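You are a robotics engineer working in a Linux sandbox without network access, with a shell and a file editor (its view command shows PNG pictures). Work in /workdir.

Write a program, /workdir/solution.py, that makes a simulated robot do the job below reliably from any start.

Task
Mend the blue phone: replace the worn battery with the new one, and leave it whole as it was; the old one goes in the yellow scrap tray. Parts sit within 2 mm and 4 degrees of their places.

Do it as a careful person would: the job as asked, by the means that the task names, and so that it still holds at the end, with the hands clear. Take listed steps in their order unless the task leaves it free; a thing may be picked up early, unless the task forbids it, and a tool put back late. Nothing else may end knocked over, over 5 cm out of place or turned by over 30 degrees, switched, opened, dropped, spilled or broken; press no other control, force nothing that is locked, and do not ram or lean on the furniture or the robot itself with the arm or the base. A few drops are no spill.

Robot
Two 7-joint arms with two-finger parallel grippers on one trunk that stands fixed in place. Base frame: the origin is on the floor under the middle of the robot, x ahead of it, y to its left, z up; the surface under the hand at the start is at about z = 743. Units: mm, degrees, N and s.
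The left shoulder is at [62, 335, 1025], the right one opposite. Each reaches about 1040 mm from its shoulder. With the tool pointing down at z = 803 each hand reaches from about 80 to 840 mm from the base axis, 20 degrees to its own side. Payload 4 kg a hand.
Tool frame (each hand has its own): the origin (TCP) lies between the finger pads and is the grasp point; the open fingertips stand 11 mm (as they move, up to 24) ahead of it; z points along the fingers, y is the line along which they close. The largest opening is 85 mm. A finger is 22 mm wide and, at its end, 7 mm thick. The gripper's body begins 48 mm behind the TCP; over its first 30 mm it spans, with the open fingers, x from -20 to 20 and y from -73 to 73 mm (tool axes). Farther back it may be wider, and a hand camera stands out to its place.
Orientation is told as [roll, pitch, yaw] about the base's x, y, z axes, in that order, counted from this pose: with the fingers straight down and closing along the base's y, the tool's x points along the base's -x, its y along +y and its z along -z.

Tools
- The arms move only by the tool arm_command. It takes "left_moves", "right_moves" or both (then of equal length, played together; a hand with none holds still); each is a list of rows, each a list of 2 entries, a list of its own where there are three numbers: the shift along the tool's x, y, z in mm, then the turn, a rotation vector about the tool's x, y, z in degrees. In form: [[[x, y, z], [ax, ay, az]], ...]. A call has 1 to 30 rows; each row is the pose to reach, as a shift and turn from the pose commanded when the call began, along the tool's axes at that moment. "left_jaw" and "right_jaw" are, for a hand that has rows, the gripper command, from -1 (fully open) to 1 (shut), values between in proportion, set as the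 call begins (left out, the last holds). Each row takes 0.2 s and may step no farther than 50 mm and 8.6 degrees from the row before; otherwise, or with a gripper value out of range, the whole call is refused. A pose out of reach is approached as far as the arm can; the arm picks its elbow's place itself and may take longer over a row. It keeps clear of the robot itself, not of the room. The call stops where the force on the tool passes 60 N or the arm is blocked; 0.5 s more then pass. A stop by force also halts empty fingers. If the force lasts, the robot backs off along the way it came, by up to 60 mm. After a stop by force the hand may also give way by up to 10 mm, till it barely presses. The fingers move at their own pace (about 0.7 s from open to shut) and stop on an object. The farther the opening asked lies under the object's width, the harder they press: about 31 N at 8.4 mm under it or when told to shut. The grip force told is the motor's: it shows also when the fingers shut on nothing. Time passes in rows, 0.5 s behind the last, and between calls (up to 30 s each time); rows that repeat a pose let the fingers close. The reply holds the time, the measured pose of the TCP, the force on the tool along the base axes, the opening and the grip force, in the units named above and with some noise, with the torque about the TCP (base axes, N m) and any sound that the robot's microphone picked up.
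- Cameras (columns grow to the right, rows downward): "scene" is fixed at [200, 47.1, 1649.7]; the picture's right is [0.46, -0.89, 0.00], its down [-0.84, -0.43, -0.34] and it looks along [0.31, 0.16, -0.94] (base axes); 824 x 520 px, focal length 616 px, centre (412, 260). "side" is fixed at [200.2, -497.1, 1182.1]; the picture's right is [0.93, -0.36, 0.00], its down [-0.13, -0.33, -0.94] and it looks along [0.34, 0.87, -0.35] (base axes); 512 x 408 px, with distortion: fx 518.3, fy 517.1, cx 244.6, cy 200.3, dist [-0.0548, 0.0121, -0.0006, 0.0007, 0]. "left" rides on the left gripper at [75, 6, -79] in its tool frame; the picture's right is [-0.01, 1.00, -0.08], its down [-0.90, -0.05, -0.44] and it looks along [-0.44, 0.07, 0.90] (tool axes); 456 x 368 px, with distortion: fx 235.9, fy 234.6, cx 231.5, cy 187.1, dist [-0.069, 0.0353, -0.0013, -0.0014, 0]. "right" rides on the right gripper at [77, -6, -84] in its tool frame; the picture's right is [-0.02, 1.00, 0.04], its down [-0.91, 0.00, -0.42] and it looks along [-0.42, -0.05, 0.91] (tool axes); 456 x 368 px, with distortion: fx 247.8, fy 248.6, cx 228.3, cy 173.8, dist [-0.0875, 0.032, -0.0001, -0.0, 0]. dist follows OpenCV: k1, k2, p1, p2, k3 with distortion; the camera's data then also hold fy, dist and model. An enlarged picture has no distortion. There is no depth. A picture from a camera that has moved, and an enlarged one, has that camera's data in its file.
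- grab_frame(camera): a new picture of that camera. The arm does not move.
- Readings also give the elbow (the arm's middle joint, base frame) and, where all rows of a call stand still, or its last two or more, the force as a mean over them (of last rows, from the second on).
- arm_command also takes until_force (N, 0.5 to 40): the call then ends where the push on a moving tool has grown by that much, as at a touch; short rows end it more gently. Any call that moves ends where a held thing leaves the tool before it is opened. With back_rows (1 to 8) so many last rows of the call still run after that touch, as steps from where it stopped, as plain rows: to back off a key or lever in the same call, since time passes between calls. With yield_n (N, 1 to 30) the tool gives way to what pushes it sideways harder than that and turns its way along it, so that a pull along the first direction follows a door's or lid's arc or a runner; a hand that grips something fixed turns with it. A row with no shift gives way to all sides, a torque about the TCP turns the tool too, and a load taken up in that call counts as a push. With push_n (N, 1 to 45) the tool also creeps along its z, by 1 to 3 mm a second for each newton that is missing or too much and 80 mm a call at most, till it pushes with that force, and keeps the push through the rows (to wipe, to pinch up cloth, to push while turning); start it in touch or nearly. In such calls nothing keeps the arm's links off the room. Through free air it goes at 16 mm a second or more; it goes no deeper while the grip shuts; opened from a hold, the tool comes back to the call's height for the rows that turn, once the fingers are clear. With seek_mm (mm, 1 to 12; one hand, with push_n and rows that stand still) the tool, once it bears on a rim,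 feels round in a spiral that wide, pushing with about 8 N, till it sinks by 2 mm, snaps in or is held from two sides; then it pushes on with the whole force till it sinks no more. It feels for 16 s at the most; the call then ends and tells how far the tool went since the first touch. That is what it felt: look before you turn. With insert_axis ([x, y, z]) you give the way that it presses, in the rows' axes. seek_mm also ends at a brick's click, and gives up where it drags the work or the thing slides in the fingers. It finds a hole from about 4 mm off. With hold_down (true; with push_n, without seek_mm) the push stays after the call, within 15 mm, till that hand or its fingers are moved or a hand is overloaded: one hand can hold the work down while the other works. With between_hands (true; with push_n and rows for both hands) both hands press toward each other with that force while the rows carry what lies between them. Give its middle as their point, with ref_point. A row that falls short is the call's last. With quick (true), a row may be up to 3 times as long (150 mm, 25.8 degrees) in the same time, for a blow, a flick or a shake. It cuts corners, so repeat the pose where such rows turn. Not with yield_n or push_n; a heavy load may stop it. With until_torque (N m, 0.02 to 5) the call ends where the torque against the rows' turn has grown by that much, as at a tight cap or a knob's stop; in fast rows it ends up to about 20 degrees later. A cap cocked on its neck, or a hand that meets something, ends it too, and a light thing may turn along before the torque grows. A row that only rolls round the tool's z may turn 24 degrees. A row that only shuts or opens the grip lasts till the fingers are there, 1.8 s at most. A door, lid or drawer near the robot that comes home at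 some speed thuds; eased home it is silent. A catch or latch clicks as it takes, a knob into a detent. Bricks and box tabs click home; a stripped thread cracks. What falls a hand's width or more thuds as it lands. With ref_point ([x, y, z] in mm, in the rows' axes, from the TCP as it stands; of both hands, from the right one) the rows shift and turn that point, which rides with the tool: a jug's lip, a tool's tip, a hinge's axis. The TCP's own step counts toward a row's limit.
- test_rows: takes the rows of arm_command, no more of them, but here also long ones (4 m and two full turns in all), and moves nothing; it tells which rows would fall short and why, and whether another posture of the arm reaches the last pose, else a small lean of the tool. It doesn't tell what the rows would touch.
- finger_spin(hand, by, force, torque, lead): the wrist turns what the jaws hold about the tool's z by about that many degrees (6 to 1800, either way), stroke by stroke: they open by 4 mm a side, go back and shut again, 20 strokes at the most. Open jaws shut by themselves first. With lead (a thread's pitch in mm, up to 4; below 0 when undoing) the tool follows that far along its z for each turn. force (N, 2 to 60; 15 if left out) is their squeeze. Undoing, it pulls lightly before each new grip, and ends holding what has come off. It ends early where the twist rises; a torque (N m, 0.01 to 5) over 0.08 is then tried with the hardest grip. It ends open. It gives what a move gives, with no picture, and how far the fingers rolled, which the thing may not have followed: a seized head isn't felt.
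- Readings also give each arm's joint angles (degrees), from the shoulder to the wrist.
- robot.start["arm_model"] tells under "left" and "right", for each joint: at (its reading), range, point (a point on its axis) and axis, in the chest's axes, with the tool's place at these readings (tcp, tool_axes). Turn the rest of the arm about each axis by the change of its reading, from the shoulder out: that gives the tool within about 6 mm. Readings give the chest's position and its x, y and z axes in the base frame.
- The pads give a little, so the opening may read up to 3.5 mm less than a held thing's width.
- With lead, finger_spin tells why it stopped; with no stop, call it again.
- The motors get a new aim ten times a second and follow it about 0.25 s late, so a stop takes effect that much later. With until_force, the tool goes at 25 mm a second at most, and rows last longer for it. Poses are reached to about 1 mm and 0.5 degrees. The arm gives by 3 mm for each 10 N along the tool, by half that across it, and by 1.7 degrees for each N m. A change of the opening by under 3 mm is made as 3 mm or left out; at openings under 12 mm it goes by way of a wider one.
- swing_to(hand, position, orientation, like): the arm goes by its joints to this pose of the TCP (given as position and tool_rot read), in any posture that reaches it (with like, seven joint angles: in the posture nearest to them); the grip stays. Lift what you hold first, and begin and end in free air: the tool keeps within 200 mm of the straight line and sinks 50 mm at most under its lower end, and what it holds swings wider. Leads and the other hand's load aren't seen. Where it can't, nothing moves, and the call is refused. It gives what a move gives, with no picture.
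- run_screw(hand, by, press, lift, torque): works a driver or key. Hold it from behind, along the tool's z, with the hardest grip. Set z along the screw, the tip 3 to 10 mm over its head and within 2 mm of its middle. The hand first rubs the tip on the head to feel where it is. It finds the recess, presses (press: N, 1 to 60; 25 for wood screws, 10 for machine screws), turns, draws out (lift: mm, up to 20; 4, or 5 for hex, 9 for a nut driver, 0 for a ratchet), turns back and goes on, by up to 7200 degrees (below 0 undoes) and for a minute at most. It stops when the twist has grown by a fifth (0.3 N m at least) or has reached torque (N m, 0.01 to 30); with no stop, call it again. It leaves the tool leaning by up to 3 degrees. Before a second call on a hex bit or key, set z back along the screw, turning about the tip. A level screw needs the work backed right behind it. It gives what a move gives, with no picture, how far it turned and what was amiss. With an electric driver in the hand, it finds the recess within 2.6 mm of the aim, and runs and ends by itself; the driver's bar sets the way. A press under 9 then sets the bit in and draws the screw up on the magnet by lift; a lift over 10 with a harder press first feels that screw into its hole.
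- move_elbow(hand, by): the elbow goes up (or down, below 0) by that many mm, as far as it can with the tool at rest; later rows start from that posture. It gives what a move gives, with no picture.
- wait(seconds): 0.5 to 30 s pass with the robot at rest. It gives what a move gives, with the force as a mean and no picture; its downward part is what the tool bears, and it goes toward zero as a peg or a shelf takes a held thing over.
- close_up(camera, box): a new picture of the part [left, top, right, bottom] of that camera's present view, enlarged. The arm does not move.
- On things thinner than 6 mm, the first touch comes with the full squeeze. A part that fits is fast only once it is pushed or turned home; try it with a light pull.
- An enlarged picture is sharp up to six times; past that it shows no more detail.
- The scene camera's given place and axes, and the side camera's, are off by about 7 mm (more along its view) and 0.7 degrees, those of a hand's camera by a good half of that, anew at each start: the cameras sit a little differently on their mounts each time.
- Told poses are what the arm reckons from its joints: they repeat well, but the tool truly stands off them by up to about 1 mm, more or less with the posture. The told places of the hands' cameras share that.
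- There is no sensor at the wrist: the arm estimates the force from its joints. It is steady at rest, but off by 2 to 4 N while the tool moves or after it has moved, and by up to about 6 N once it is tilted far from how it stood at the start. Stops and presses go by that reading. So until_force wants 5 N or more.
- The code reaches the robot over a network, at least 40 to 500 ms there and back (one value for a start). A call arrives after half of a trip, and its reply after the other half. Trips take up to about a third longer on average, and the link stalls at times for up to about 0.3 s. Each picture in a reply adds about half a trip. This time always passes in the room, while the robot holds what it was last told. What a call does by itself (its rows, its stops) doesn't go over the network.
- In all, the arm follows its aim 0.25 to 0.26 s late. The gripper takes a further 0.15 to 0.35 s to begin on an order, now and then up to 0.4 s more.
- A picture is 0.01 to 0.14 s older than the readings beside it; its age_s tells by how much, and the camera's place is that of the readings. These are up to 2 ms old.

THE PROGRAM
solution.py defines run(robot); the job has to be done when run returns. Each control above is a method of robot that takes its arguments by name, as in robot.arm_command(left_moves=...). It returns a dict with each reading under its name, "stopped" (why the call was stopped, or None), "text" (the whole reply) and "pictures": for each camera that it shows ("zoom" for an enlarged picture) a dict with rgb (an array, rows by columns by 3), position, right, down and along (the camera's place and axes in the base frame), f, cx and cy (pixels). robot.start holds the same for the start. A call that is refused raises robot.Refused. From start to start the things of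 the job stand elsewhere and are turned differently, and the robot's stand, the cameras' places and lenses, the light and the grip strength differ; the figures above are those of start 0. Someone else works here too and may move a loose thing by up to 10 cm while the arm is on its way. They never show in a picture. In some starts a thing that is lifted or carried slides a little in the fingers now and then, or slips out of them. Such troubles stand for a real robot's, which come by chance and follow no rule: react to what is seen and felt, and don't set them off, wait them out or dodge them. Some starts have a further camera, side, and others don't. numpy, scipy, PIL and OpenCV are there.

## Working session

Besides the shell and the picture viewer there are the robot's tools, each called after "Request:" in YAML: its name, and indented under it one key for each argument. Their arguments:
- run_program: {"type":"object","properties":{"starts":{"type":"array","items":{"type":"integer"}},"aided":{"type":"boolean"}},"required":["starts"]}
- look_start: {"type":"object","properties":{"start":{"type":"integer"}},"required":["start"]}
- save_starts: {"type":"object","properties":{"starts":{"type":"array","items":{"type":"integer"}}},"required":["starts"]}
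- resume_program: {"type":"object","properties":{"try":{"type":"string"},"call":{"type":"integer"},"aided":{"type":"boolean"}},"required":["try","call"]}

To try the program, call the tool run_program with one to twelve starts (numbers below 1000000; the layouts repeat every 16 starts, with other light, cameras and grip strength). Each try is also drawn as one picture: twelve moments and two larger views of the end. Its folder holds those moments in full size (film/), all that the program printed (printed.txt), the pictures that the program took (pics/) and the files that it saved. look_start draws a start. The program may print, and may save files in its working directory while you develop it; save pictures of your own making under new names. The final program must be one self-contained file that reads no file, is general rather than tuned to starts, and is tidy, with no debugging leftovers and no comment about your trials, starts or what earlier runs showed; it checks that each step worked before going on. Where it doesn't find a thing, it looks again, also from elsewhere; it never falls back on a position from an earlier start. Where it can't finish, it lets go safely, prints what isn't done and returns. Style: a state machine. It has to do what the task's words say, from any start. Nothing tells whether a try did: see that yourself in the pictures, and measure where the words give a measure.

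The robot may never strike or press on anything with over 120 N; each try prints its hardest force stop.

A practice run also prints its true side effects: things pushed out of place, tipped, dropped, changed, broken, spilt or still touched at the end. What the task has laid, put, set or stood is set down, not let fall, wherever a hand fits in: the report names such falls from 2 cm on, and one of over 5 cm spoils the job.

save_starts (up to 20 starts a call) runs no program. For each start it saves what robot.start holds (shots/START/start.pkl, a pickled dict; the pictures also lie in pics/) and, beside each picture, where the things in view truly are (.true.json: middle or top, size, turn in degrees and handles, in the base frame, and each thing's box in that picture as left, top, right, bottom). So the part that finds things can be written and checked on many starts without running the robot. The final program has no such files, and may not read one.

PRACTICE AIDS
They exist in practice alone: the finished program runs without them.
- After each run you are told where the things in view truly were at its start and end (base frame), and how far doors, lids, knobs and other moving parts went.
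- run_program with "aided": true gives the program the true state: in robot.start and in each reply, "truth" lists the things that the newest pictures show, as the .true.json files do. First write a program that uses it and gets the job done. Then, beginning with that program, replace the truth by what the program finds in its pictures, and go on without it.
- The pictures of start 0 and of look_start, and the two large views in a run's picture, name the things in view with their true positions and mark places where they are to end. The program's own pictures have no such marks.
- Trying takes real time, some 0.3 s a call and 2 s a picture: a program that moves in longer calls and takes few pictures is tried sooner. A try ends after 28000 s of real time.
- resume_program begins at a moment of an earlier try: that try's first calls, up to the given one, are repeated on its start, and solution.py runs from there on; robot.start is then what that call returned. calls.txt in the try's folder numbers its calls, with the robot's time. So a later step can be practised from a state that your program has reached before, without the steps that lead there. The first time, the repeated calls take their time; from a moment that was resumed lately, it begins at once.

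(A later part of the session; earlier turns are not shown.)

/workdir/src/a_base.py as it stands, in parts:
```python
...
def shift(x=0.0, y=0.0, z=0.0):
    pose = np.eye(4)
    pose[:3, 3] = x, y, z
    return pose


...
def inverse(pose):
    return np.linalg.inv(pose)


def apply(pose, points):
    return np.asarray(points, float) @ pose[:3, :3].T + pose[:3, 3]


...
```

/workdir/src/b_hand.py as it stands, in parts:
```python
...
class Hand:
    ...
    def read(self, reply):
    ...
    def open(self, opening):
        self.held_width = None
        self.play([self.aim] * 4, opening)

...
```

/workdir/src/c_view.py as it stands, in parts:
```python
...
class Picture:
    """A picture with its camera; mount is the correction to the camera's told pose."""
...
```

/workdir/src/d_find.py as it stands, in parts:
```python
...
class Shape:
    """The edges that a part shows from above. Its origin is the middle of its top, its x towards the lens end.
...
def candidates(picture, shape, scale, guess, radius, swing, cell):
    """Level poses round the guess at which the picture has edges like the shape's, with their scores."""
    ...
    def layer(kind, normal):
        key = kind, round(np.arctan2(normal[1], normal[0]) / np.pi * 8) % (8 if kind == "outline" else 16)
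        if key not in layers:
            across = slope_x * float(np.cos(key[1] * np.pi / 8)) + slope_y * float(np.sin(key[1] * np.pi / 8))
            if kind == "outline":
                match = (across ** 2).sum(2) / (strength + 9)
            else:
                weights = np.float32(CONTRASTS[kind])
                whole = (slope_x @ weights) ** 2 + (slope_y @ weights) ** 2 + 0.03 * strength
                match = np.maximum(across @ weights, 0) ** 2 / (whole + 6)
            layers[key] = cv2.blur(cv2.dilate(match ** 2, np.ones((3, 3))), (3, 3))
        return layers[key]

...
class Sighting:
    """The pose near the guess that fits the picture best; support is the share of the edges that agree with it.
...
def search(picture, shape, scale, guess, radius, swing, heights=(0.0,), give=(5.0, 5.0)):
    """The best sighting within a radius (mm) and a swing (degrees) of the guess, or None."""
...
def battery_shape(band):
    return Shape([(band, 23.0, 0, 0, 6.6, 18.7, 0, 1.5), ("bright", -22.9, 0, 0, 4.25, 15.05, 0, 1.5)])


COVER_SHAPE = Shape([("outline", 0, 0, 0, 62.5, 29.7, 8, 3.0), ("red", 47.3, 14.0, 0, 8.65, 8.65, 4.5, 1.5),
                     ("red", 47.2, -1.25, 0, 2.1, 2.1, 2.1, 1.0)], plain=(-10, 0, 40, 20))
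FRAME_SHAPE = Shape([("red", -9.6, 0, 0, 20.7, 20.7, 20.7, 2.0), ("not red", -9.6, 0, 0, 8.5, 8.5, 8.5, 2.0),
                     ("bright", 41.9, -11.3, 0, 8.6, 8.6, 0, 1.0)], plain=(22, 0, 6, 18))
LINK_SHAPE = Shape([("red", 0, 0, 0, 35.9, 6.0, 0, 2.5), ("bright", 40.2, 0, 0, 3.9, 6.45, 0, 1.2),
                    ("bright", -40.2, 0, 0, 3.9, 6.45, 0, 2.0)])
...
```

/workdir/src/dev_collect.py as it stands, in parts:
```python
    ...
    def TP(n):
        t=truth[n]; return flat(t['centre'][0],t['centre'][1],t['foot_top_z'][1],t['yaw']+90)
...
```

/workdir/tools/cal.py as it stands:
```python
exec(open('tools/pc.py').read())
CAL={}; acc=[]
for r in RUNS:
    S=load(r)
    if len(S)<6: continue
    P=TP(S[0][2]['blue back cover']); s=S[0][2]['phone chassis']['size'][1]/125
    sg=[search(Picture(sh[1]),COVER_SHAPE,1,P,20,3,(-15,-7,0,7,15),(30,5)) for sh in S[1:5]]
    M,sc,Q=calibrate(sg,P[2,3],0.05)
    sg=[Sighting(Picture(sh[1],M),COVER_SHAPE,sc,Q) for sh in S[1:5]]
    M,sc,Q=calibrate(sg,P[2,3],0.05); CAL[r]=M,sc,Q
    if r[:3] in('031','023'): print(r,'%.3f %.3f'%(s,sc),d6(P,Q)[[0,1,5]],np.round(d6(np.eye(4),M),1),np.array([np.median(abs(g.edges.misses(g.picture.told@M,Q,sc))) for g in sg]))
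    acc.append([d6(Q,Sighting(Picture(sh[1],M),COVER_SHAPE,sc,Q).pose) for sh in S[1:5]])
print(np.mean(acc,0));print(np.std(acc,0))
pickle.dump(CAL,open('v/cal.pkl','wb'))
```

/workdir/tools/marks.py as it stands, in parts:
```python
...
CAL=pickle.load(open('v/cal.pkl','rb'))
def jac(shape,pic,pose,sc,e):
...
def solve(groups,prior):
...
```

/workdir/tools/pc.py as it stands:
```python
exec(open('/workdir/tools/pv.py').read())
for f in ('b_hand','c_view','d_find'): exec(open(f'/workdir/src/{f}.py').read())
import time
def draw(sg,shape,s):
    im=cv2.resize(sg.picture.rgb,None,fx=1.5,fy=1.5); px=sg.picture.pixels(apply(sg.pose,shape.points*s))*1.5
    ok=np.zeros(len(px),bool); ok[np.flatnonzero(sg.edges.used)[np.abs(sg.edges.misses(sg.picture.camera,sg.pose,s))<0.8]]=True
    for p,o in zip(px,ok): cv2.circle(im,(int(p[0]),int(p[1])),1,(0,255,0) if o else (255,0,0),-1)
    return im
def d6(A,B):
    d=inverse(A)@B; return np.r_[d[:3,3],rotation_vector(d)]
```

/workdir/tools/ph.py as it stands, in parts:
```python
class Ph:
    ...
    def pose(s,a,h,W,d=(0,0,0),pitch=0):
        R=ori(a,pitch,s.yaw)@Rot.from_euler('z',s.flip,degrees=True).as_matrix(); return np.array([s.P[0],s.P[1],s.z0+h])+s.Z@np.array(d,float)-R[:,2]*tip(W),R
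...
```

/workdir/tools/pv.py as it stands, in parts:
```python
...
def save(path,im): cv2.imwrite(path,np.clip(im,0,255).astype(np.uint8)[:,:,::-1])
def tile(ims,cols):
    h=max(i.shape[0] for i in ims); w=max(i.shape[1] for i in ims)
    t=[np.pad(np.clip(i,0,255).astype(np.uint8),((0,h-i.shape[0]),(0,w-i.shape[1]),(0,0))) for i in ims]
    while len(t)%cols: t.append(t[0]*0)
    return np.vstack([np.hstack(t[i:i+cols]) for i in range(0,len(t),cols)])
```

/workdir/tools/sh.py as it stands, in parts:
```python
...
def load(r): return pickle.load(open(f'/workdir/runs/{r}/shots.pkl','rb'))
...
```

View /workdir/v/a.png

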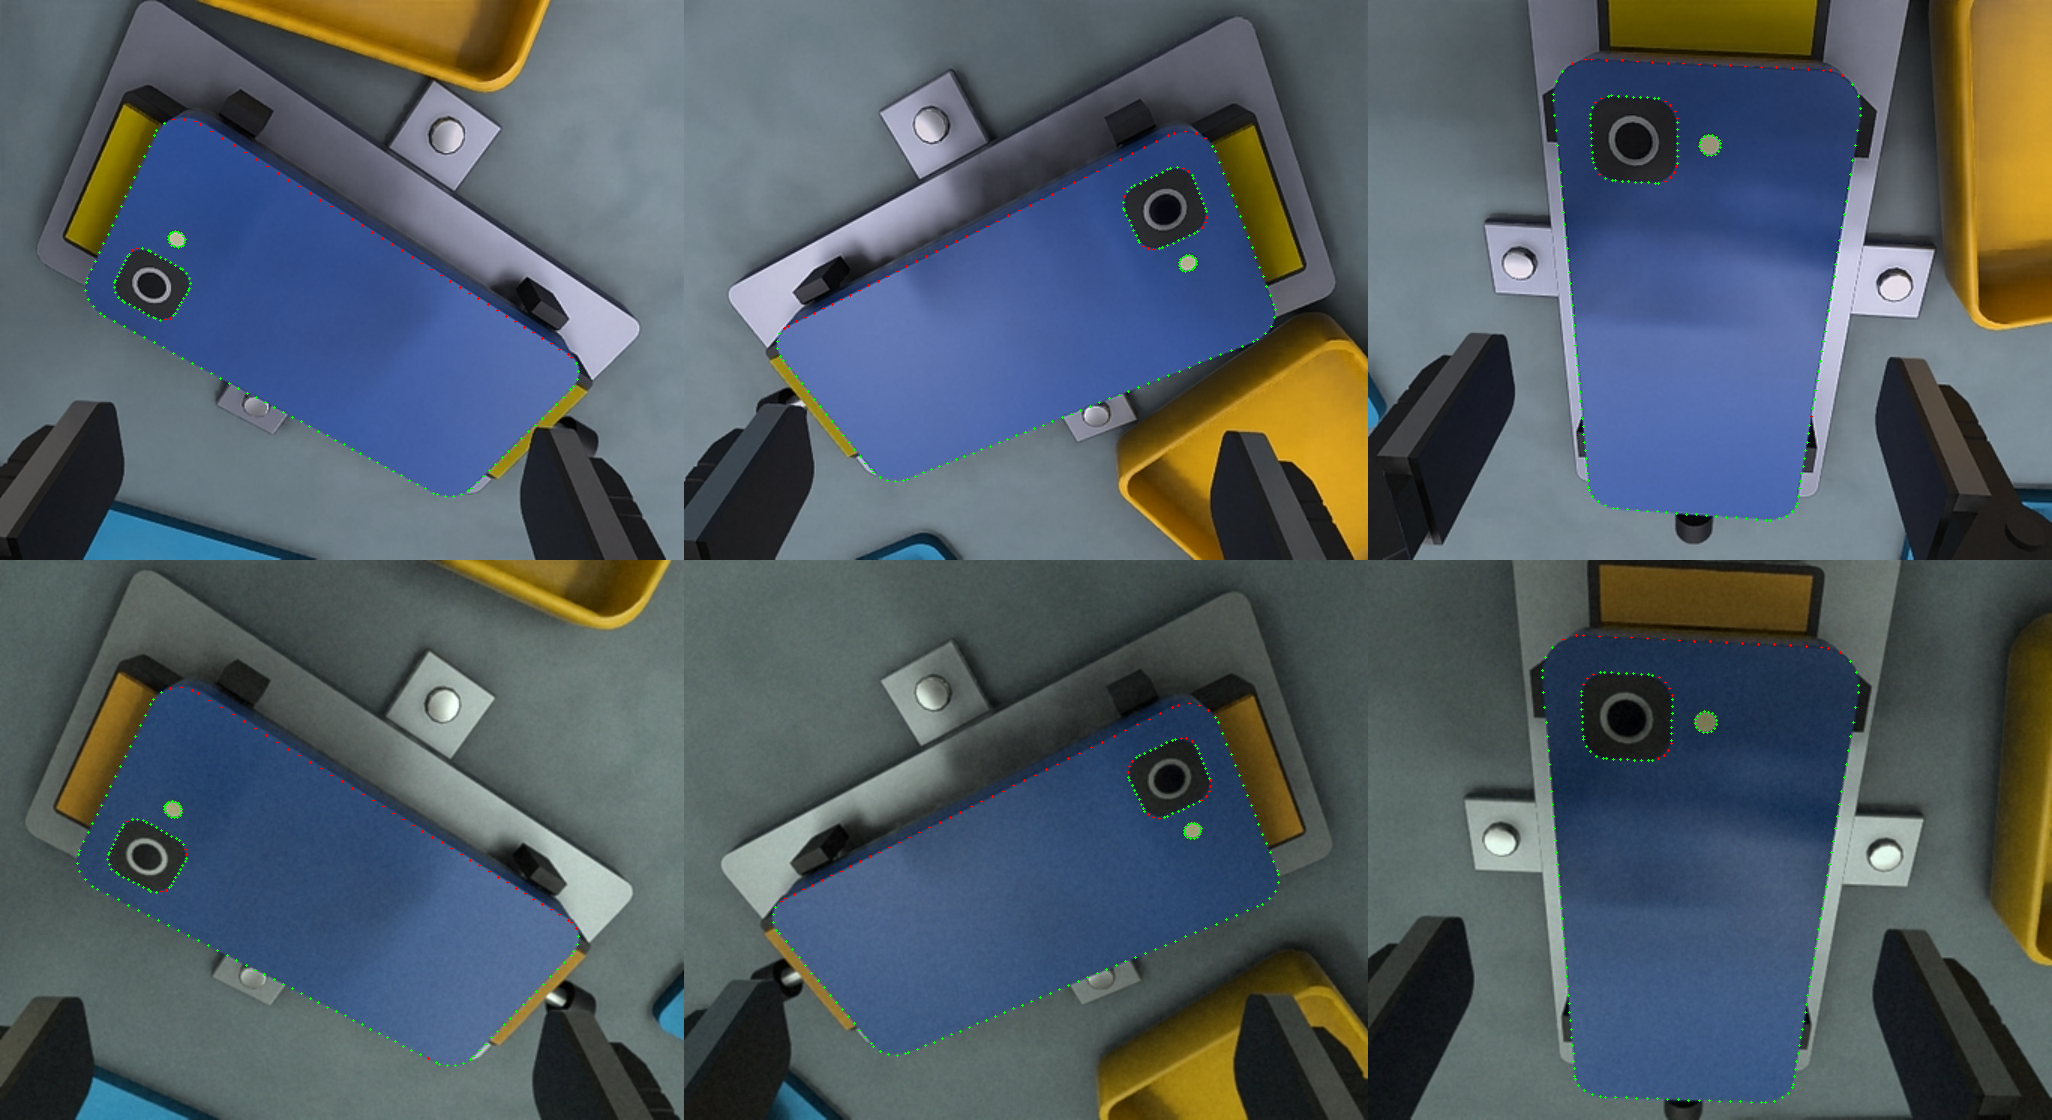

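```bash
cd /workdir && python3 - <<'E'
s=open('src/d_find.py').read()
s=s.replace('("outline", 0, 0, 0, 62.5, 29.7, 8, 3.0), ("red", 47.3, 14.0, 0, 8.65, 8.65, 4.5, 1.5)','("outline", 0, 0, 0, 62.5, 29.67, 8.3, 3.0), ("red", 47.38, 14.14, 0.1, 8.45, 8.45, 5.1, 1.5)')
s=s.replace('("red", 47.2, -1.25, 0, 2.1, 2.1, 2.1, 1.0)','("red", 47.38, -1.0, 0.1, 2.03, 2.03, 2.03, 1.0)')
open('src/d_find.py','w').write(s)
E
python3 tools/cal.py | tail -8
cat > tools/marks2.py <<'E'
__name__='x'; exec(open('tools/marks.py').read())
PARTS={'frame':(FRAME_SHAPE,'black inner frame',(0,-1.8)),'link':(LINK_SHAPE,'amber flex link',(-10.5,-3.4)),'worn':(battery_shape('red'),'worn battery',(-10.5,-4.15)),'new':(battery_shape('green'),'new battery',None)}
for name,(shape,tn,off) in PARTS.items():
    G=[]; st={}; 
    for r,(M,sc,Q) in CAL.items():
        for sh in load(r):
            if not sh[0].startswith(name) or tn not in sh[2] or 'check' in sh[0]: continue
            pic=Picture(sh[1],M); T=TP(sh[2][tn]); g=search(pic,shape,sc,T,6,3)
            if g is None or g.support<0.45: st.setdefault('bad',[]).append((r,sh[0],g and round(g.support,2))); continue
            m,J,Np,Nm,Ns=jac(shape,pic,g.pose,sc,g.edges)
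            if 'seat' in sh[0]:
                T=Q@shift(off[0]*sc,0,off[1]*sc)
                if abs(d6(T,g.pose)[2])<0.6:
                    g2=Sighting(pic,shape,sc,T,(0.001,0.001)); m,J,Np,Nm,Ns=jac(shape,pic,g2.pose,sc,g2.edges); Np=Np[:,[0,1,5]]
            st.setdefault(sh[0],[]).append(np.r_[d6(T,g.pose),g.support]); G.append((m,J,Np))
    print(name,st.pop('bad',''))
    for k,v in st.items(): v=np.array(v); print('  ',k,len(v),np.median(v,0),1.48*np.median(abs(v-np.median(v,0)),0),'min %.2f'%v[:,6].min())
    pr=np.ones(G[0][1].shape[1]); pr[5::6]=1e3
    if name!='link': pr[2::6]=1e3
    solve(G,pr)
E
python3 tools/marks2.py
```

```text
[[ 0.04 -0.01  0.08 -0.33  0.    0.  ]
 [-0.01  0.03 -0.02 -0.02 -0.   -0.03]
 [-0.05  0.   -0.04  0.01 -0.01  0.01]
 [ 0.02 -0.01  0.01  0.01  0.    0.  ]]
[[0.15 0.1  0.47 0.25 0.29 0.06]
 [0.06 0.09 0.1  0.14 0.13 0.04]
 [0.21 0.11 0.28 0.12 0.11 0.06]
 [0.08 0.03 0.07 0.12 0.05 0.02]]
frame [('024_start1', 'frame held', np.float64(0.3)), ('024_start1', 'frame parked', np.float64(0.09)), ('024_start3', 'frame parked', np.float64(0.15)), ('024_start7', 'frame parked', np.float64(0.09)), ('024_start8', 'frame seat', None), ('024_start8', 'frame parked', np.float64(0.06)), ('024_start9', 'frame seat', None), ('026_start0', 'frame parked', np.float64(0.05)), ('026_start12', 'frame parked', np.float64(0.09)), ('026_start14', 'frame held', None), ('026_start14', 'frame parked', np.float64(0.23)), ('026_start15', 'frame seat', np.float64(0.27)), ('026_start15', 'frame parked', np.float64(0.13)), ('026_start2', 'frame seat', np.float64(0.12)), ('026_start2', 'frame parked', np.float64(0.1)), ('026_start4', 'frame parked', np.float64(0.09)), ('026_start6', 'frame seat', np.float64(0.28)), ('026_start6', 'frame parked', np.float64(0.12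)), ('026_start9', 'frame parked', np.float64(0.14)), ('031_start0', 'frame parked', np.float64(0.12)), ('031_start12', 'frame seat', np.float64(0.26)), ('031_start13', 'frame held', np.float64(0.24)), ('031_start13', 'frame parked', np.float64(0.16)), ('031_start15', 'frame seat', np.float64(0.25)), ('031_start15', 'frame parked', np.float64(0.16)), ('031_start19', 'frame seat', None), ('031_start19', 'frame parked', None), ('031_start23', 'frame parked', np.float64(0.13)), ('031_start6', 'frame seat', np.float64(0.16)), ('031_start6', 'frame seat', np.float64(0.3))]
   frame seat 26 [ -0.89  -3.13  -0.77  -0.09   0.43 -16.76   0.62] [ 0.72  3.06  0.58  0.15  0.07 19.82  0.02] min 0.59
   frame held 28 [-0.89 -0.97 -1.51 -0.25  0.28 -9.36  0.63] [ 0.57  3.56  1.01  0.73  0.39 15.99  0.01] min 0.59
   frame parked 2 [-0.94  4.15 -2.72 -1.36 -0.51 25.64  0.63] [0.72 0.37 0.95 3.44 2.58 3.29 0.  ] min 0.63
med 0.05868630932374063
[[-0.18 -0.07  0.    0.16  0.01  0.  ]
 [-0.13 -0.07 -0.    0.02  0.01  0.  ]
 [ 0.31  0.14 -0.    0.07  0.02  0.  ]]
link [('024_start14', 'link seat', np.float64(0.14)), ('024_start3', 'link seat', np.float64(0.4)), ('024_start7', 'link seat', np.float64(0.45)), ('024_start7', 'link held', np.float64(0.42)), ('026_start0', 'link seat', np.float64(0.44)), ('026_start14', 'link held', np.float64(0.4)), ('026_start15', 'link seat', np.float64(0.42)), ('026_start15', 'link held', np.float64(0.44)), ('031_start0', 'link seat', np.float64(0.39)), ('031_start13', 'link held', np.float64(0.26)), ('031_start13', 'link parked', np.float64(0.16))]
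   link seat 13 [-3.3   0.1   1.12 -0.09  2.48 -0.01  0.57] [0.58 0.23 0.65 0.46 3.39 0.09 0.04] min 0.51
   link held 13 [-3.51 -0.03 -0.5  -0.09  0.51  0.21  0.52] [6.03 1.06 0.54 1.72 0.83 0.52 0.03] min 0.45
   link parked 16 [-0.13 -0.27  2.58 -0.1   0.29  0.01  0.51] [8.37 0.42 1.69 0.24 3.11 0.48 0.03] min 0.45
med 0.11031090187769979
[[ 0.06  0.    0.42  0.11  0.07  0.  ]
 [ 0.22  0.01  0.34 -0.11 -0.15  0.  ]
 [-0.27 -0.01  0.24 -0.03 -0.14  0.  ]]
worn [('023_start11', 'worn seat', np.float64(0.4)), ('024_start1', 'worn seat', np.float64(0.34)), ('024_start7', 'worn seat', np.float64(0.4)), ('024_start8', 'worn seat', np.float64(0.4)), ('026_start0', 'worn seat', np.float64(0.3)), ('026_start12', 'worn seat', np.float64(0.32)), ('026_start14', 'worn seat', np.float64(0.44)), ('026_start15', 'worn seat', np.float64(0.35)), ('026_start2', 'worn seat', np.float64(0.35)), ('026_start4', 'worn seat', np.float64(0.34)), ('026_start9', 'worn seat', np.float64(0.39)), ('031_start13', 'worn seat', np.float64(0.43)), ('031_start15', 'worn seat', np.float64(0.35)), ('031_start19', 'worn seat', np.float64(0.43)), ('031_start23', 'worn seat', np.float64(0.43))]
   worn held 16 [-0.14  0.29 -0.43  0.07  0.01 -0.13  1.  ] [0.62 1.27 0.91 0.41 0.08 0.5  0.  ] min 0.51
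   worn seat 2 [-0.82  4.33 -0.92  0.15 10.54 -0.26  0.64] [ 1.97  1.4   0.82  0.55 15.51  0.18  0.18] min 0.52
med 0.03912046400033827
[[-0.06 -0.06  0.   -0.04 -0.07  0.  ]
 [ 0.06  0.06  0.   -0.04 -0.08  0.  ]]
new [('024_start1', 'new wide', np.float64(0.27)), ('024_start7', 'new wide', np.float64(0.3)), ('024_start7', 'new held', np.float64(0.37)), ('026_start14', 'new held', np.float64(0.24)), ('031_start13', 'new wide', np.float64(0.39))]
   new wide 13 [ 0.81  0.14 -0.26 -0.14 -0.43  0.1   0.72] [0.8  1.03 0.76 0.91 0.58 0.51 0.13] min 0.63
   new 16 [ 0.32  0.51  0.01  0.03 -0.1   0.18  1.  ] [0.85 0.72 0.92 0.14 0.22 0.42 0.  ] min 0.46
   new held 13 [ 0.44  0.15 -0.15  0.25 -0.25 -0.08  1.  ] [0.49 0.92 0.74 1.46 0.34 0.62 0.  ] min 0.68
med 0.06674273825433114
[[-1.07 -0.07 -0.   -0.3  -0.85  0.  ]
 [ 1.07  0.07  0.   -0.21 -0.72  0.  ]]
```

```bash
cd /workdir && python3 - <<'E'
__name__='x'; exec(open('tools/marks.py').read())
o=[]
for r,tag,shape,tn in [('031_start19','frame seat',FRAME_SHAPE,'black inner frame'),('031_start19','worn seat',battery_shape('red'),'worn battery'),('031_start0','link seat',LINK_SHAPE,'amber flex link')]:
    M,sc,Q=CAL[r]; sh=next(x for x in load(r) if x[0]==tag); pic=Picture(sh[1],M); T=TP(sh[2][tn])
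    print([(round(float(a),2),d6(T,b)) for a,b in candidates(pic,shape,sc,T,6,3,1.0)])
    g=Sighting(pic,shape,sc,T); print(g.support,d6(T,g.pose)); o.append(draw(g,shape,sc))
save('v/a.png',tile(o,3))
E
```

```text
[]
1.0 [-0.88  0.14 -1.08 -0.11  0.52  0.81]
[(0.28, array([-7., -7.,  0.,  0.,  0.,  3.])), (0.27, array([-7.,  6.,  0.,  0.,  0., -3.])), (0.27, array([ 4., -4.,  0.,  0.,  0.,  0.])), (0.28, array([4., 6., 0., 0., 0., 0.]))]
1.0 [ 0.35  0.19 -0.9  -0.24  0.1   0.53]
[(0.19, array([-7., -1.,  0.,  0.,  0., -3.])), (0.24, array([-7.,  7.,  0.,  0.,  0.,  3.])), (0.26, array([ 7., -1.,  0.,  0.,  0., -3.])), (0.22, array([ 7.,  7.,  0.,  0.,  0., -3.]))]
0.9242424242424242 [-0.05 -1.    0.1   0.11  0.43  0.22]
```

```bash
cd /workdir && sed -i 's/match = np.maximum(across @ weights, 0)/match = np.minimum(across @ weights, 0)/' src/d_find.py && sed -i 's/g and round(g.support,2)/g and round(float(g.support),2)/' tools/marks2.py && python3 tools/cal.py | tail -8 && python3 tools/marks2.py
```

```text
[[ 0.04 -0.01  0.08 -0.32  0.    0.  ]
 [-0.01  0.03 -0.01 -0.02 -0.01 -0.03]
 [-0.05  0.   -0.04  0.01 -0.01  0.01]
 [ 0.02 -0.01  0.01  0.01  0.    0.  ]]
[[0.15 0.1  0.47 0.26 0.29 0.06]
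 [0.06 0.09 0.1  0.14 0.13 0.04]
 [0.21 0.11 0.28 0.12 0.11 0.06]
 [0.08 0.03 0.07 0.13 0.05 0.02]]
frame 
   frame seat 36 [ 0.03 -0.51 -0.46 -0.06  0.36  0.31  1.  ] [0.15 0.31 0.94 0.11 0.12 0.07 0.  ] min 1.00
   frame held 31 [-0.29 -0.1  -1.32 -0.27  0.28  0.33  1.  ] [0.51 0.5  1.15 0.46 0.43 0.32 0.  ] min 1.00
   frame parked 19 [ 0.3  -0.27 -0.6  -0.14  0.43  0.33  1.  ] [0.58 0.47 0.68 0.41 0.22 0.4  0.  ] min 0.98
med 0.06875531579125992
[[-0.15 -0.09  0.    0.14 -0.02  0.  ]
 [-0.1  -0.09  0.   -0.   -0.02  0.  ]
 [ 0.25  0.19 -0.    0.05 -0.    0.  ]]
link [('024_start14', 'link seat', 0.33)]
   link seat 18 [ 0.42  0.1   0.58 -0.04  0.45 -0.01  0.92] [0.22 0.26 0.35 0.15 0.32 0.02 0.  ] min 0.90
   link held 17 [-0.31 -0.07 -0.71 -1.46 -0.02  0.04  0.94] [0.24 0.89 0.71 0.74 0.65 0.4  0.03] min 0.89
   link parked 17 [-0.08 -0.25  1.26 -0.1   0.28 -0.05  0.99] [0.59 0.4  0.77 0.57 0.48 0.35 0.  ] min 0.98
med 0.05664264942037725
[[-0.02 -0.    0.05  0.18  0.09  0.  ]
 [ 0.23  0.01  0.19 -0.1  -0.09  0.  ]
 [-0.21 -0.01  0.22 -0.1  -0.07  0.  ]]
worn 
   worn seat 17 [ 0.45  0.05 -0.07 -0.02  0.05  0.    1.  ] [0.12 0.13 0.16 0.07 0.07 0.02 0.  ] min 1.00
   worn held 16 [ 0.02 -0.05 -0.41 -0.08  0.01 -0.01  1.  ] [0.59 0.51 0.65 0.19 0.07 0.32 0.  ] min 1.00
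med 0.03875518279800538
[[-0.    0.    0.   -0.01 -0.01  0.  ]
 [ 0.   -0.   -0.   -0.03 -0.03  0.  ]]
new 
   new wide 16 [ 0.5   0.13  0.41  0.26 -0.36  0.06  1.  ] [0.9  0.61 1.3  0.28 0.42 0.4  0.  ] min 0.99
   new 16 [ 0.32  0.42 -0.15  0.03 -0.03  0.18  1.  ] [0.85 0.3  0.65 0.11 0.14 0.34 0.  ] min 1.00
   new held 15 [ 0.11 -0.09 -0.42 -0.12 -0.12  0.12  1.  ] [0.38 0.37 0.49 0.43 0.2  0.31 0.  ] min 1.00
med 0.05534710252134096
[[-0.83 -0.04 -0.   -0.22 -0.61  0.  ]
 [ 0.83  0.04  0.   -0.17 -0.54  0.  ]]
```

```bash
cd /workdir && python3 - <<'E'
s=open('src/d_find.py').read()
s=s[:s.index('FRAME_SHAPE')]+'''FRAME_SHAPE = Shape([("red", -9.72, 0, 0, 20.75, 20.75, 20.75, 2.0), ("not red", -9.72, 0, 0, 8.5, 8.5, 8.5, 2.0),
                     ("bright", 42.15, -11.02, 0, 8.62, 8.62, 0, 1.0)], plain=(22, 0, 6, 18))
LINK_SHAPE = Shape([("red", 0, 0, -0.15, 36.08, 6.08, 0, 2.5), ("bright", 40.42, 0, 0, 3.8, 6.37, 0, 1.2),
                    ("bright", -40.42, 0, 0, 3.8, 6.37, 0, 2.0)])
CHASSIS_SHAPE = Shape([("green", 41.5, 0, -7.6, 17.0, 25.4, 6, 3.0), ("red", 30.4, 0, -7.6, 3.1, 6.2, 0, 1.2),
                       ("red", -50.4, 0, -7.6, 3.1, 6.2, 0, 1.2), ("bright", -10.0, 0, -9.1, 27.5, 17.3, 0, 3.0)])


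'''
open('src/d_find.py','w').write(s)
E
sed -i 's/(-10.5,-3.4)/(-10,-3.2)/; s/(-10.5,-4.15)/(-10,-4.2)/' tools/marks2.py; python3 tools/marks2.py | grep -v "^ *\[\|^med\|held\|parked\|new"
python3 - <<'E'
__name__='x'; exec(open('tools/marks.py').read())
o=[];G=[]
for r,(M,sc,Q) in CAL.items():
    S=load(r); sh=next((x for x in S if x[0]=='worn check'),None)
    if sh is None: continue
    w=next(x for x in S if x[0]=='worn seat'); W=Sighting(Picture(w[1],M),battery_shape('red'),sc,Q@shift(-10*sc,0,-4.2*sc)).pose@shift(10*sc,0,4.2*sc)
    pic=Picture(sh[1],M); g=Sighting(pic,CHASSIS_SHAPE,sc,W,(0.01,0.01)); print(r,round(g.support,2),d6(W,g.pose)); o.append(draw(g,CHASSIS_SHAPE,sc))
    m,J,Np,Nm,Ns=jac(CHASSIS_SHAPE,pic,W,sc,g.edges); G.append((m,J,Np[:,[1,5]]))
pr=np.ones(24); pr[2::6]=1e3; pr[11::6]=1e3; solve(G,pr)
save('v/a.png',tile(o[:3],3))
E
```

```text
frame 
   frame seat 36 [-0.22 -0.56 -0.92 -0.16  0.28 -0.05  1.  ] [0.17 0.32 0.84 0.09 0.13 0.07 0.  ] min 1.00
link [('024_start14', 'link seat', 0.35)]
   link seat 18 [-0.27  0.1   0.19 -0.07 -0.03  0.01  0.92] [0.19 0.27 0.3  0.19 0.22 0.03 0.  ] min 0.90
worn 
   worn seat 17 [-0.03  0.05 -0.01 -0.02  0.05  0.    1.  ] [0.11 0.13 0.17 0.07 0.07 0.02 0.  ] min 1.00
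031_start13 0.49 [-0.39  0.11 -0.   -0.   -0.    0.06]
031_start15 0.53 [-0.12 -0.21 -0.    0.   -0.    0.02]
031_start19 0.66 [-0.54  0.67 -0.   -0.    0.    0.04]
031_start23 0.5 [-0.19  0.08 -0.    0.   -0.   -0.01]
med 0.08187400337162126
[[-0.38  0.01 -0.    0.29 -0.18 -0.6 ]
 [-0.23 -0.01  0.    0.   -0.06  0.  ]
 [ 0.14  0.   -0.   -0.14  0.    0.  ]
 [-0.23 -0.    0.   -0.23 -0.1   0.  ]]
```

View /workdir/v/a.png

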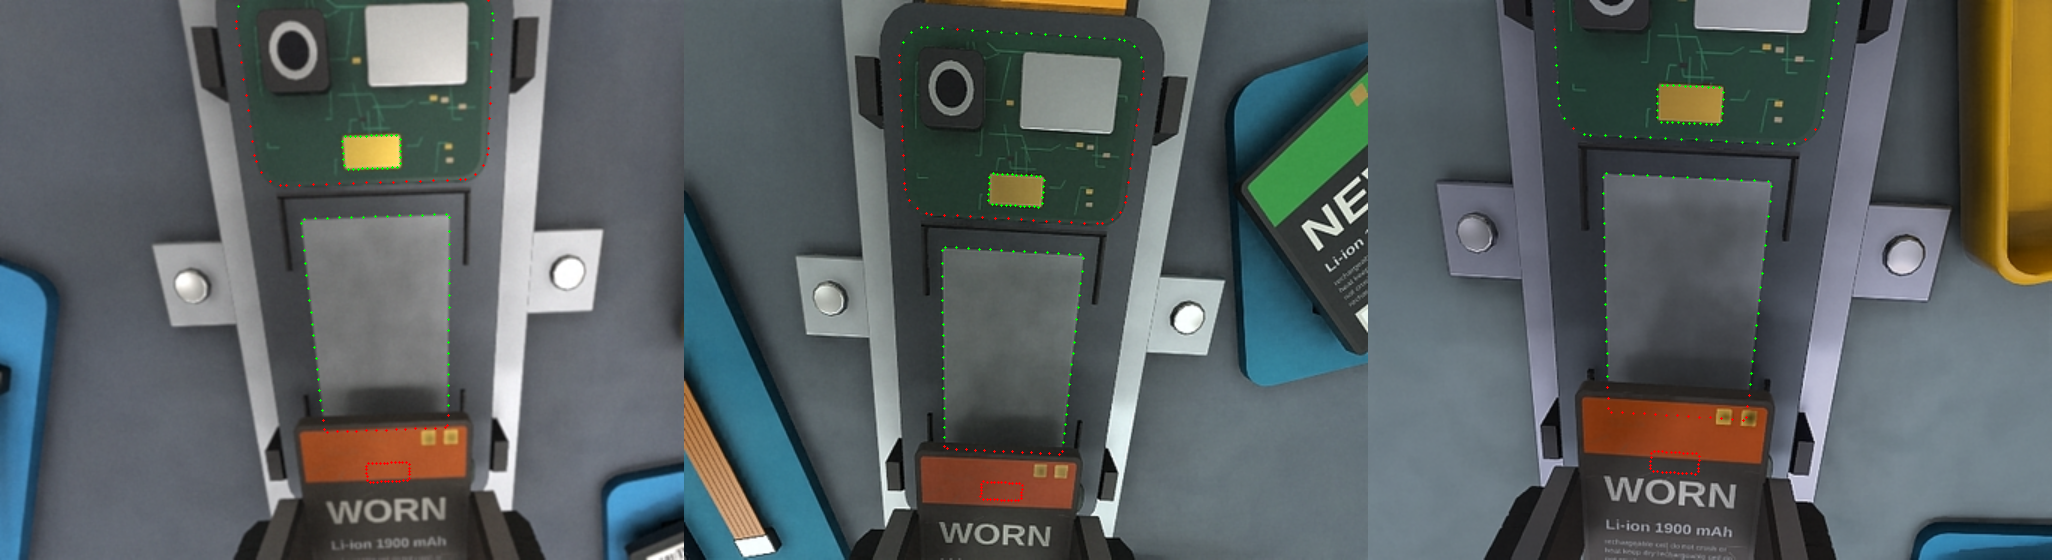

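```bash
cd /workdir && python3 - <<'E'
__name__='x'; exec(open('tools/marks.py').read())
import re
for r,(M,sc,Q) in CAL.items():
    S=load(r); o=r
    for tag,shape,off in (('frame seat',FRAME_SHAPE,(0,-1.8)),('link seat',LINK_SHAPE,(-10,-3.2))):
        w=next((x for x in S if x[0]==tag),None)
        if w: T=Q@shift(off[0]*sc,0,off[1]*sc); o+=' '+str(np.round(d6(T,Sighting(Picture(w[1],M),shape,sc,T).pose),1))
    t=open(f'runs/{r}/printed.txt').read(); print(o,re.findall(r'dz\s*[-\d.]+',t)[:2])
E
```

```text
023_start11 [-0.  -0.7 -0.9 -0.2  0.  -0. ] [-0.3  0.   0.7 -0.1 -0.7  0. ] []
023_start2 [-0.2 -0.8 -1.2  0.1  0.3 -0. ] []
024_start0 [-0.4 -0.6 -0.1  0.   0.4  0.1] []
024_start1 [-0.7 -0.4 -1.1 -0.2  0.1 -0.1] [-0.3  0.1  0.3 -0.  -0.3  0. ] []
024_start12 []
024_start13 []
024_start14 [-0.6 -0.5 -1.  -0.2  0.2 -0.1] [-0.5  0.3  0.3 -0.1 -0.3 -0. ] []
024_start2 [-0.7 -0.9 -1.2  0.1  0.4 -0. ] []
024_start3 [ 0.3 -0.7 -1.2 -0.1  0.3 -0.1] [-0.3  0.3 -0.1 -0.3  0.1 -0. ] []
024_start4 [-0.5 -0.6 -1.2  0.   0.1  0. ] []
024_start6 [ 0.  -0.6 -0.1 -0.2  0.3 -0.2] []
024_start7 [-0.3 -0.8 -1.6 -0.1  0.4 -0. ] [-0.4 -0.5  0.  -0.2 -0.1  0. ] []
024_start8 [-0.1 -0.5 -0.6 -0.2  0.   0. ] [-0.2  0.4  0.2  0.1  0.3  0. ] []
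024_start9 [-0.1 -0.8 -0.9 -0.2  0.1 -0. ] []
026_start0 [-0.4 -0.6 -1.2 -0.   0.4 -0.1] [-0.4 -0.4  0.2 -0.3  0.1  0. ] ['dz -0.2']
026_start12 [ 0.2 -0.6 -0.9 -0.2  0.2 -0.1] [-0.2 -0.1  0.2  0.   0.   0. ] ['dz -0.2']
026_start13 [-0.3  0.2 -1.1 -0.2  0.2 -0. ] ['dz -0.7', 'dz 0.5']
026_start14 [-0.1 -0.8 -1.4 -0.2  0.3 -0.1] [-0.6  0.1  0.2 -0.4 -0.2 -0. ] ['dz -0.2']
026_start15 [-0.2 -0.5 -1.   0.1  0.3 -0.2] [-0.3  0.2  0.6  0.2  0.1  0. ] ['dz -0.1']
026_start2 [-0.1 -0.9 -1.5  0.1  0.4 -0. ] [-0.7  0.1 -0.1  0.1  0.2  0. ] ['dz 0.0']
026_start4 [-0.6 -0.5 -1.2 -0.   0.2 -0.1] [-0.4  0.6  0.2 -0.  -0.1 -0. ] ['dz -0.1']
026_start6 [-0.4 -0.7 -0.1 -0.1  0.3  0.4] [ 2.6 -0.   2.6 -0.3 -0.1 -5.9] ['dz 1.1']
026_start9 [-0.4 -0.4 -1.1 -0.1  0.3  0. ] [-0.2  0.3  0.7 -0.3 -0.1  0.1] ['dz -0.0']
031_start0 [-0.2 -0.3 -1.2  0.   0.5  0.1] [-0.1 -0.2  0.2 -0.   0.1 -0.1] ['dz -0.4', 'dz 0.8']
031_start10 []
031_start12 [-0.3 -0.9  0.  -0.2  0.2  0. ] ['dz 1.0', 'dz 1.3']
031_start13 [-0.2 -0.   0.1 -0.2  0.2 -0.1] [-0.   0.1  0.6 -0.1 -0.2 -0.1] ['dz 0.9', 'dz 0.1']
031_start15 [-0.3 -0.1  0.   0.1  0.3 -0.2] [-0.2 -0.1  0.  -0.   0.   0. ] ['dz 1.1', 'dz 0.6']
031_start19 [-0.2 -0.5 -1.6 -0.2  0.4 -0.1] [-0.5  0.3 -0.3 -0.3  0.1 -0. ] ['dz -0.2', 'dz -0.1']
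031_start21 [-0.2 -0.9 -1.1  0.1  0.3 -0.1] ['dz -0.2']
031_start23 [ 0.1 -0.2  0.1 -0.1  0.3  0.1] [ 0.1  0.2  0.5 -0.  -0.2 -0. ] ['dz 1.3', 'dz 0.4']
031_start24 []
031_start6 [-0.4 -0.1  0.  -0.3  0.3 -0.5] ['dz 1.1', 'dz 1.1']
```

```bash
cd /workdir && python3 - <<'E'
__name__='x'; exec(open('tools/marks.py').read())
F2=Shape([("red", -9.72, 0, 0, 20.75, 20.75, 20.75, 2.0), ("not red", -9.72, 0, 0, 8.5, 8.5, 8.5, 2.0),("bright", 42.15, -11.02, 0, 8.62, 8.62, 0, 1.0),("red",0,0,0,60.3,27.5,6,2)])
F2.outline=np.array(F2.marks)==3
G=[];H={}
for r,(M,sc,Q) in CAL.items():
    for sh in load(r):
        pic=Picture(sh[1],M)
        if sh[0]=='frame parked':
            T=TP(sh[2]['black inner frame']); g=Sighting(pic,FRAME_SHAPE,sc,T); g=Sighting(pic,F2,sc,g.pose); m,J,Np,Nm,Ns=jac(F2,pic,g.pose,sc,g.edges); G.append((m,J,Np))
        for n,shape,tn in(('cover',COVER_SHAPE,'blue back cover'),('frame',FRAME_SHAPE,'black inner frame'),('worn',battery_shape('red'),'worn battery'),('new',battery_shape('green'),'new battery'),('link',LINK_SHAPE,'amber flex link')):
            if sh[0]==n+' held':
                g=Sighting(pic,shape,sc,TP(sh[2][tn])); H.setdefault(n,[]).append(apply(inverse(g.pose)@sh[3],[0,0,15])[1])
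pr=np.ones(24)*0.3; pr[18:23]=1e3; pr[21]=1; pr[[5,11,17]]=1e3; solve(G,pr)
for n,v in H.items(): print(n,np.percentile(v,[10,50,90]))
E
```

```text
med 0.1220660087704471
[[ 0.47 -0.02  0.27 -0.13 -0.18 -0.  ]
 [ 0.45 -0.03  0.22 -0.17 -0.22 -0.  ]
 [-0.25  0.1   0.24 -0.1  -0.13  0.  ]
 [-0.   -0.   -0.   -0.25 -0.    1.12]]
cover [-0.27  0.05  0.34]
frame [-0.52 -0.04  0.4 ]
link [-0.77 -0.22  0.17]
worn [-0.37 -0.04  0.3 ]
new [-0.29  0.01  0.23]
```

```bash
cd /workdir && python3 - <<'E'
s=open('src/d_find.py').read()
s=s[:s.index('FRAME_SHAPE')]+'''FRAME_SHAPE = Shape([("red", -9.9, 0, 0, 20.55, 20.55, 20.55, 2.0), ("not red", -9.9, 0, 0, 8.4, 8.4, 8.4, 2.0),
                     ("bright", 41.5, -10.92, 0, 8.54, 8.54, 0, 1.0)], plain=(22, 0, 6, 18))
LINK_SHAPE = Shape([("red", 0, 0, -0.15, 36.08, 6.08, 0, 2.5), ("bright", 40.42, 0, 0, 3.8, 6.37, 0, 1.2),
                    ("bright", -40.42, 0, 0, 3.8, 6.37, 0, 2.0)])
CHASSIS_SHAPE = Shape([("red", 30.2, 0, -7.6, 3.1, 6.15, 0, 1.0), ("red", -50.6, 0, -7.6, 3.1, 6.15, 0, 1.5),
                       ("bright", -10.2, 0, -9.1, 27.25, 17.2, 0, 2.5)])


'''
open('src/d_find.py','w').write(s)
E
python3 tools/marks2.py | head -9
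for r in 006_start0 006_start1 006_start5 006_start9; do echo == $r; head -c 500 runs/$r/printed.txt; done; tail -c 700 runs/012_start10/printed.txt; for r in 026_start13 026_start6 026_start10 031_start10 031_start24 031_start12; do echo == $r; head -c 900 runs/$r/printed.txt; done; grep -n "def frame" -A8 runs/026_start13/solution.py
```

```text
frame 
   frame seat 36 [ 0.75 -0.58  0.13 -0.18  0.29 -0.05  1.  ] [0.17 0.28 0.9  0.1  0.12 0.07 0.  ] min 1.00
   frame held 31 [ 0.46 -0.18 -0.8  -0.37  0.23 -0.03  1.  ] [0.44 0.52 1.2  0.49 0.45 0.31 0.  ] min 1.00
   frame parked 19 [ 0.96 -0.31  0.23 -0.3   0.59 -0.04  1.  ] [0.45 0.46 0.64 0.35 0.38 0.38 0.  ] min 1.00
med 0.06381912703873807
[[-0.03 -0.    0.    0.1  -0.04  0.  ]
 [ 0.02 -0.   -0.    0.01  0.    0.  ]
 [ 0.    0.   -0.    0.03 -0.02  0.  ]]
link [('024_start14', 'link seat', 0.35)]
== 006_start0
pull 4.0 [-1.8, -3.7, -3.8] heard: pop CHASSIS
push 4.199999999999999 [(7.6, 0.7), (7.8, 0.7)] heard: snap [ 0.  -0.3 -0.1]
pull 5.0 [-6.9, -8.9, -8.9] heard: pop COVER
push 18.2 [(33.8, 0.4), (35.7, 0.4)] heard: snap [ 0.5  0.  -0.3]
pull 6.5 [-10.4, -12.5, -12.3] heard: pop CHASSIS
push 5.6 [(9.9, 0.5), (9.9, 0.5)] heard: snap [ 0.5 -0.4 -0.6]
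pull 7.5 [-11.7, -13.8, -13.8] heard: pop CHASSIS
push 4.8999999999999995 [(9.4, 0.4), (11.4, 0.3)] heard: snap [ 0.6 -0.1 -0.4]
== 006_start1
pull 2.0 [1.2, -1.3, -2.0] heard: pop CHASSIS
push 7.0 [(14.6, 1.0), (14.6, 1.0)] heard: snap [-0.1 -0.2 -0.2]
pull 8.0 [-14.3, -16.1, -16.2] heard: pop COVER
push 7.699999999999999 [(12.9, 0.7), (14.1, 0.6)] heard: snap [-0.1 -0.1 -0.2]
pull 9.0 [-16.6, -18.4, -18.2] heard: pop CHASSIS
push 7.0 [(14.0, 0.9), (15.7, 0.8)] heard: snap [ 0.1 -0.2  0. ]
pull 9.0 [-14.0, -15.5, -15.5] heard: pop CHASSIS
push 7.0 [(12.7, 1.1), (15.2, 1.0)] heard: snap [-0.1 -0.1 -0.1]
== 006_start5
pull 2.0 [2.9, 0.0, -0.6] heard: pop CHASSIS
push 3.5 [(4.6, 1.1), (4.5, 1.1)] heard: snap [0.3 0.1 0. ]
pull 7.5 [-15.8, -17.6, -17.6] heard: pop CHASSIS
push 3.5 [(6.6, 1.2), (6.7, 1.2)] heard: snap [ 0.5 -0.1  0.1]
pull 7.5 [-16.3, -18.1, -18.1] heard: pop CHASSIS
push 0.0 [] heard: snap [ 0.6 -0.3  0.2]
pull 10.0 [-19.1, -19.0, -19.0] heard: pop CHASSIS
push 2.8 [(4.5, 1.1), (6.4, 1.0)] heard: snap [0.5 0.  0.3]
== 006_start9
pull 5.0 [-7.0, -7.4, -7.4] heard: pop COVER
push 13.299999999999999 [(21.4, 1.0), (21.5, 1.0)] heard: snap [0.2 0.1 0.3]
pull 19.5 [0.8, 0.7, 0.7]  COVER
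push 27.299999999999997 [(43.5, 3.1), (43.5, 3.1)]  [2.1 0.2 3.1]
pull 19.5 [1.2, 1.2, 1.4]  COVER
push 27.299999999999997 [(43.7, 3.7), (45.2, 3.6)]  [ 0.9 -0.7  3.6]
pull 19.5 [1.0, 1.2, 1.3]  COVER
push 27.299999999999997 [(44.3, 3.6), (45.6, 3.6)]  [ 0.3 -0.6  3.6]
inner frame', [690.0, 27.0, 815.0], -95.0, 0), ('blue back cover', [672.0, 307.0, 744.0], -95.0, 0)]
down t 54.3 p [671.7 227.8 765.7] cmd [672.   228.   757.42] rot [-0.1  0.1 -5. ] F [-0.4 -1.2  3.2] T [ 0.21 -0.12  0.11] w 56.0 g 28.6 stopped in row 8 (left hand): the force on the tool changed by as much as was asked; the commanded pose now lies on the row's line, as far along as the tool got ["stopped in row 8 (left hand): the force on the tool changed by as much as was asked; the commanded pose now lies on the row's line, as far along as the tool got"]
up t 57.4 p [671.7 228.4 836. ] cmd [671.7 227.8 835.7] rot [-0.1  0.  -5. ] F [ 2.  -1.5  1.6] T [ 0.35  0.15 -0.01] w 64.0 g 0.1  
[]
== 026_start13
s 1.008 top -0.0 grip 23.7 left
cover: grip - | lever w60.8 F4 T0.3 p | regrip - | lift - | chassis 0.0 [0]
frame: dz -0.7 - | grip 0.2 - | lever w55.6 F6 T0.7 - | lift p | chassis 19.0 [1]
back - | frame: dz 0.5 - | grip 0.2 - | lever w55.6 F10 T0.7 - | lift - | chassis 22.0 [6]
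back - | frame: dz 0.3 - | grip 0.2 - | lever w55.6 F10 T0.7 - | lift - | chassis 22.0 [6]
back - | TROUBLE whole phone None []
== 026_start6
s 0.92 top -0.8 grip 26.7 left
cover: grip - | lever w55.1 F8 T0.3 p | regrip - | lift p | chassis 2.0 [1]
frame: dz 1.1 - | grip 0.1 - | lever w50.7 F11 T0.4 p | lift - | chassis 3.0 [4]
link: grip - | TROUBLE the part is not between the fingers None []
== 026_start10
Traceback (most recent call last):
  File "solution.py", line 238, in run
    h.travel(tool_at(P@shift(0,0,190),85),85); look('high')
    ~~~~~~~~^^^^^^^^^^^^^^^^^^^^^^^^^^^^^^^^^
  File "solution.py", line 177, in travel
    self.swing(raised(goal, 100))
    ~~~~~~~~~~^^^^^^^^^^^^^^^^^^^
  File "solution.py", line 182, in swing
    self.read(self.robot.swing_to(hand=self.side, position=goal[:3, 3].tolist(),
              ~~~~~~~~~~~~~~~~~~~^^^^^^^^^^^^^^^^^^^^^^^^^^^^^^^^^^^^^^^^^^^^^^^
s 1.016 top -0.0 grip 17.7 left
cover: grip 0.8 p | lever w61.2 F2 T0.4 sp | regrip - | lift - | chassis 20.0 [1]
back - | cover: grip 0.8 - | lever w61.2 F4 T0.4 - | regrip - | lift - | chassis 20.0 [1]
back - | cover: grip 0.8 - | lever w61.2 F4 T0.3 - | regrip - | lift - | chassis 20.0 [0]
back - | TROUBLE whole phone None []
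== 031_start24
s 1.024 top -1.1 grip 72.5 left
cover: grip 0.8 - | lever w61.2 F6 T0.1 p | regrip - | lift - | chassis 20.0 [0]
back - | cover: grip 0.8 - | lever w61.6 F4 T0.2 - | regrip - | lift - | chassis 21.0 [0]
back - | cover: grip 0.8 - | lever w61.6 F4 T0.2 - | regrip - | lift - | chassis 21.0 [0]
back - | TROUBLE whole phone None []
== 031_start12
s 1.04 top -0.5 grip 64.0 left
cover: grip 0.6 - | lever w62.4 F6 T0.3 pp | regrip - | lift - | chassis 1.0 [0]
frame: dz 1.0 F20 s | grip -0.3 - | lever w59.6 F3 T2.0 p | regrip s | lift p | chassis 19.0 [0]
back - | frame: dz 1.3 F20 s | grip -0.3 - | lever w59.2 F2 T0.2 p | regrip - | lift - | chassis 20.0 [0]
back - | frame: dz 1.2 F20 s | grip -0.3 - | lever w59.6 F1 T1.3 p | regrip s | lift p | chassis 19.0 [0]
back - | TROUBLE whole phone None []
271:        def frame():
272-            W=55*s; F=P@shift(z=-1.8*s)
273-            h.travel(tool_at(F@shift(z=40),W),85); h.move(tool_at(F@shift(z=15),85)); look('frame seat',F,(75,40))
274-            h.move(tool_at(F@shift(z=10),0),opening=0); h.touch_down(tool_at(F,0),2); dz=h.pose[2,3]-tip_length(0)-F[2,3]; F[2,3]+=dz; say('dz %.1f'%dz)
275-            g=tool_at(F@shift(z=-6*s),W); h.move(raised(g,20),opening=W+12); h.move(g,step=8); h.grip(W); say('grip %.1f'%(h.opening-W))
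276-            lever(F@shift(z=-6*s),(0,-1,0),16,4); h.move(raised(h.aim,5)); return inverse(F)@h.aim,7.2*s,(75,40)
277-        park('frame',-20*s,7.2*s,off('frame',frame),(75,40))
278-        def link():
279-            W=14*s; K=P@shift(-10.5*s,0,-3.4*s); gx=-43*s-12.5; g=tool_at(P@shift(gx,0,-7.6*s),W)
```

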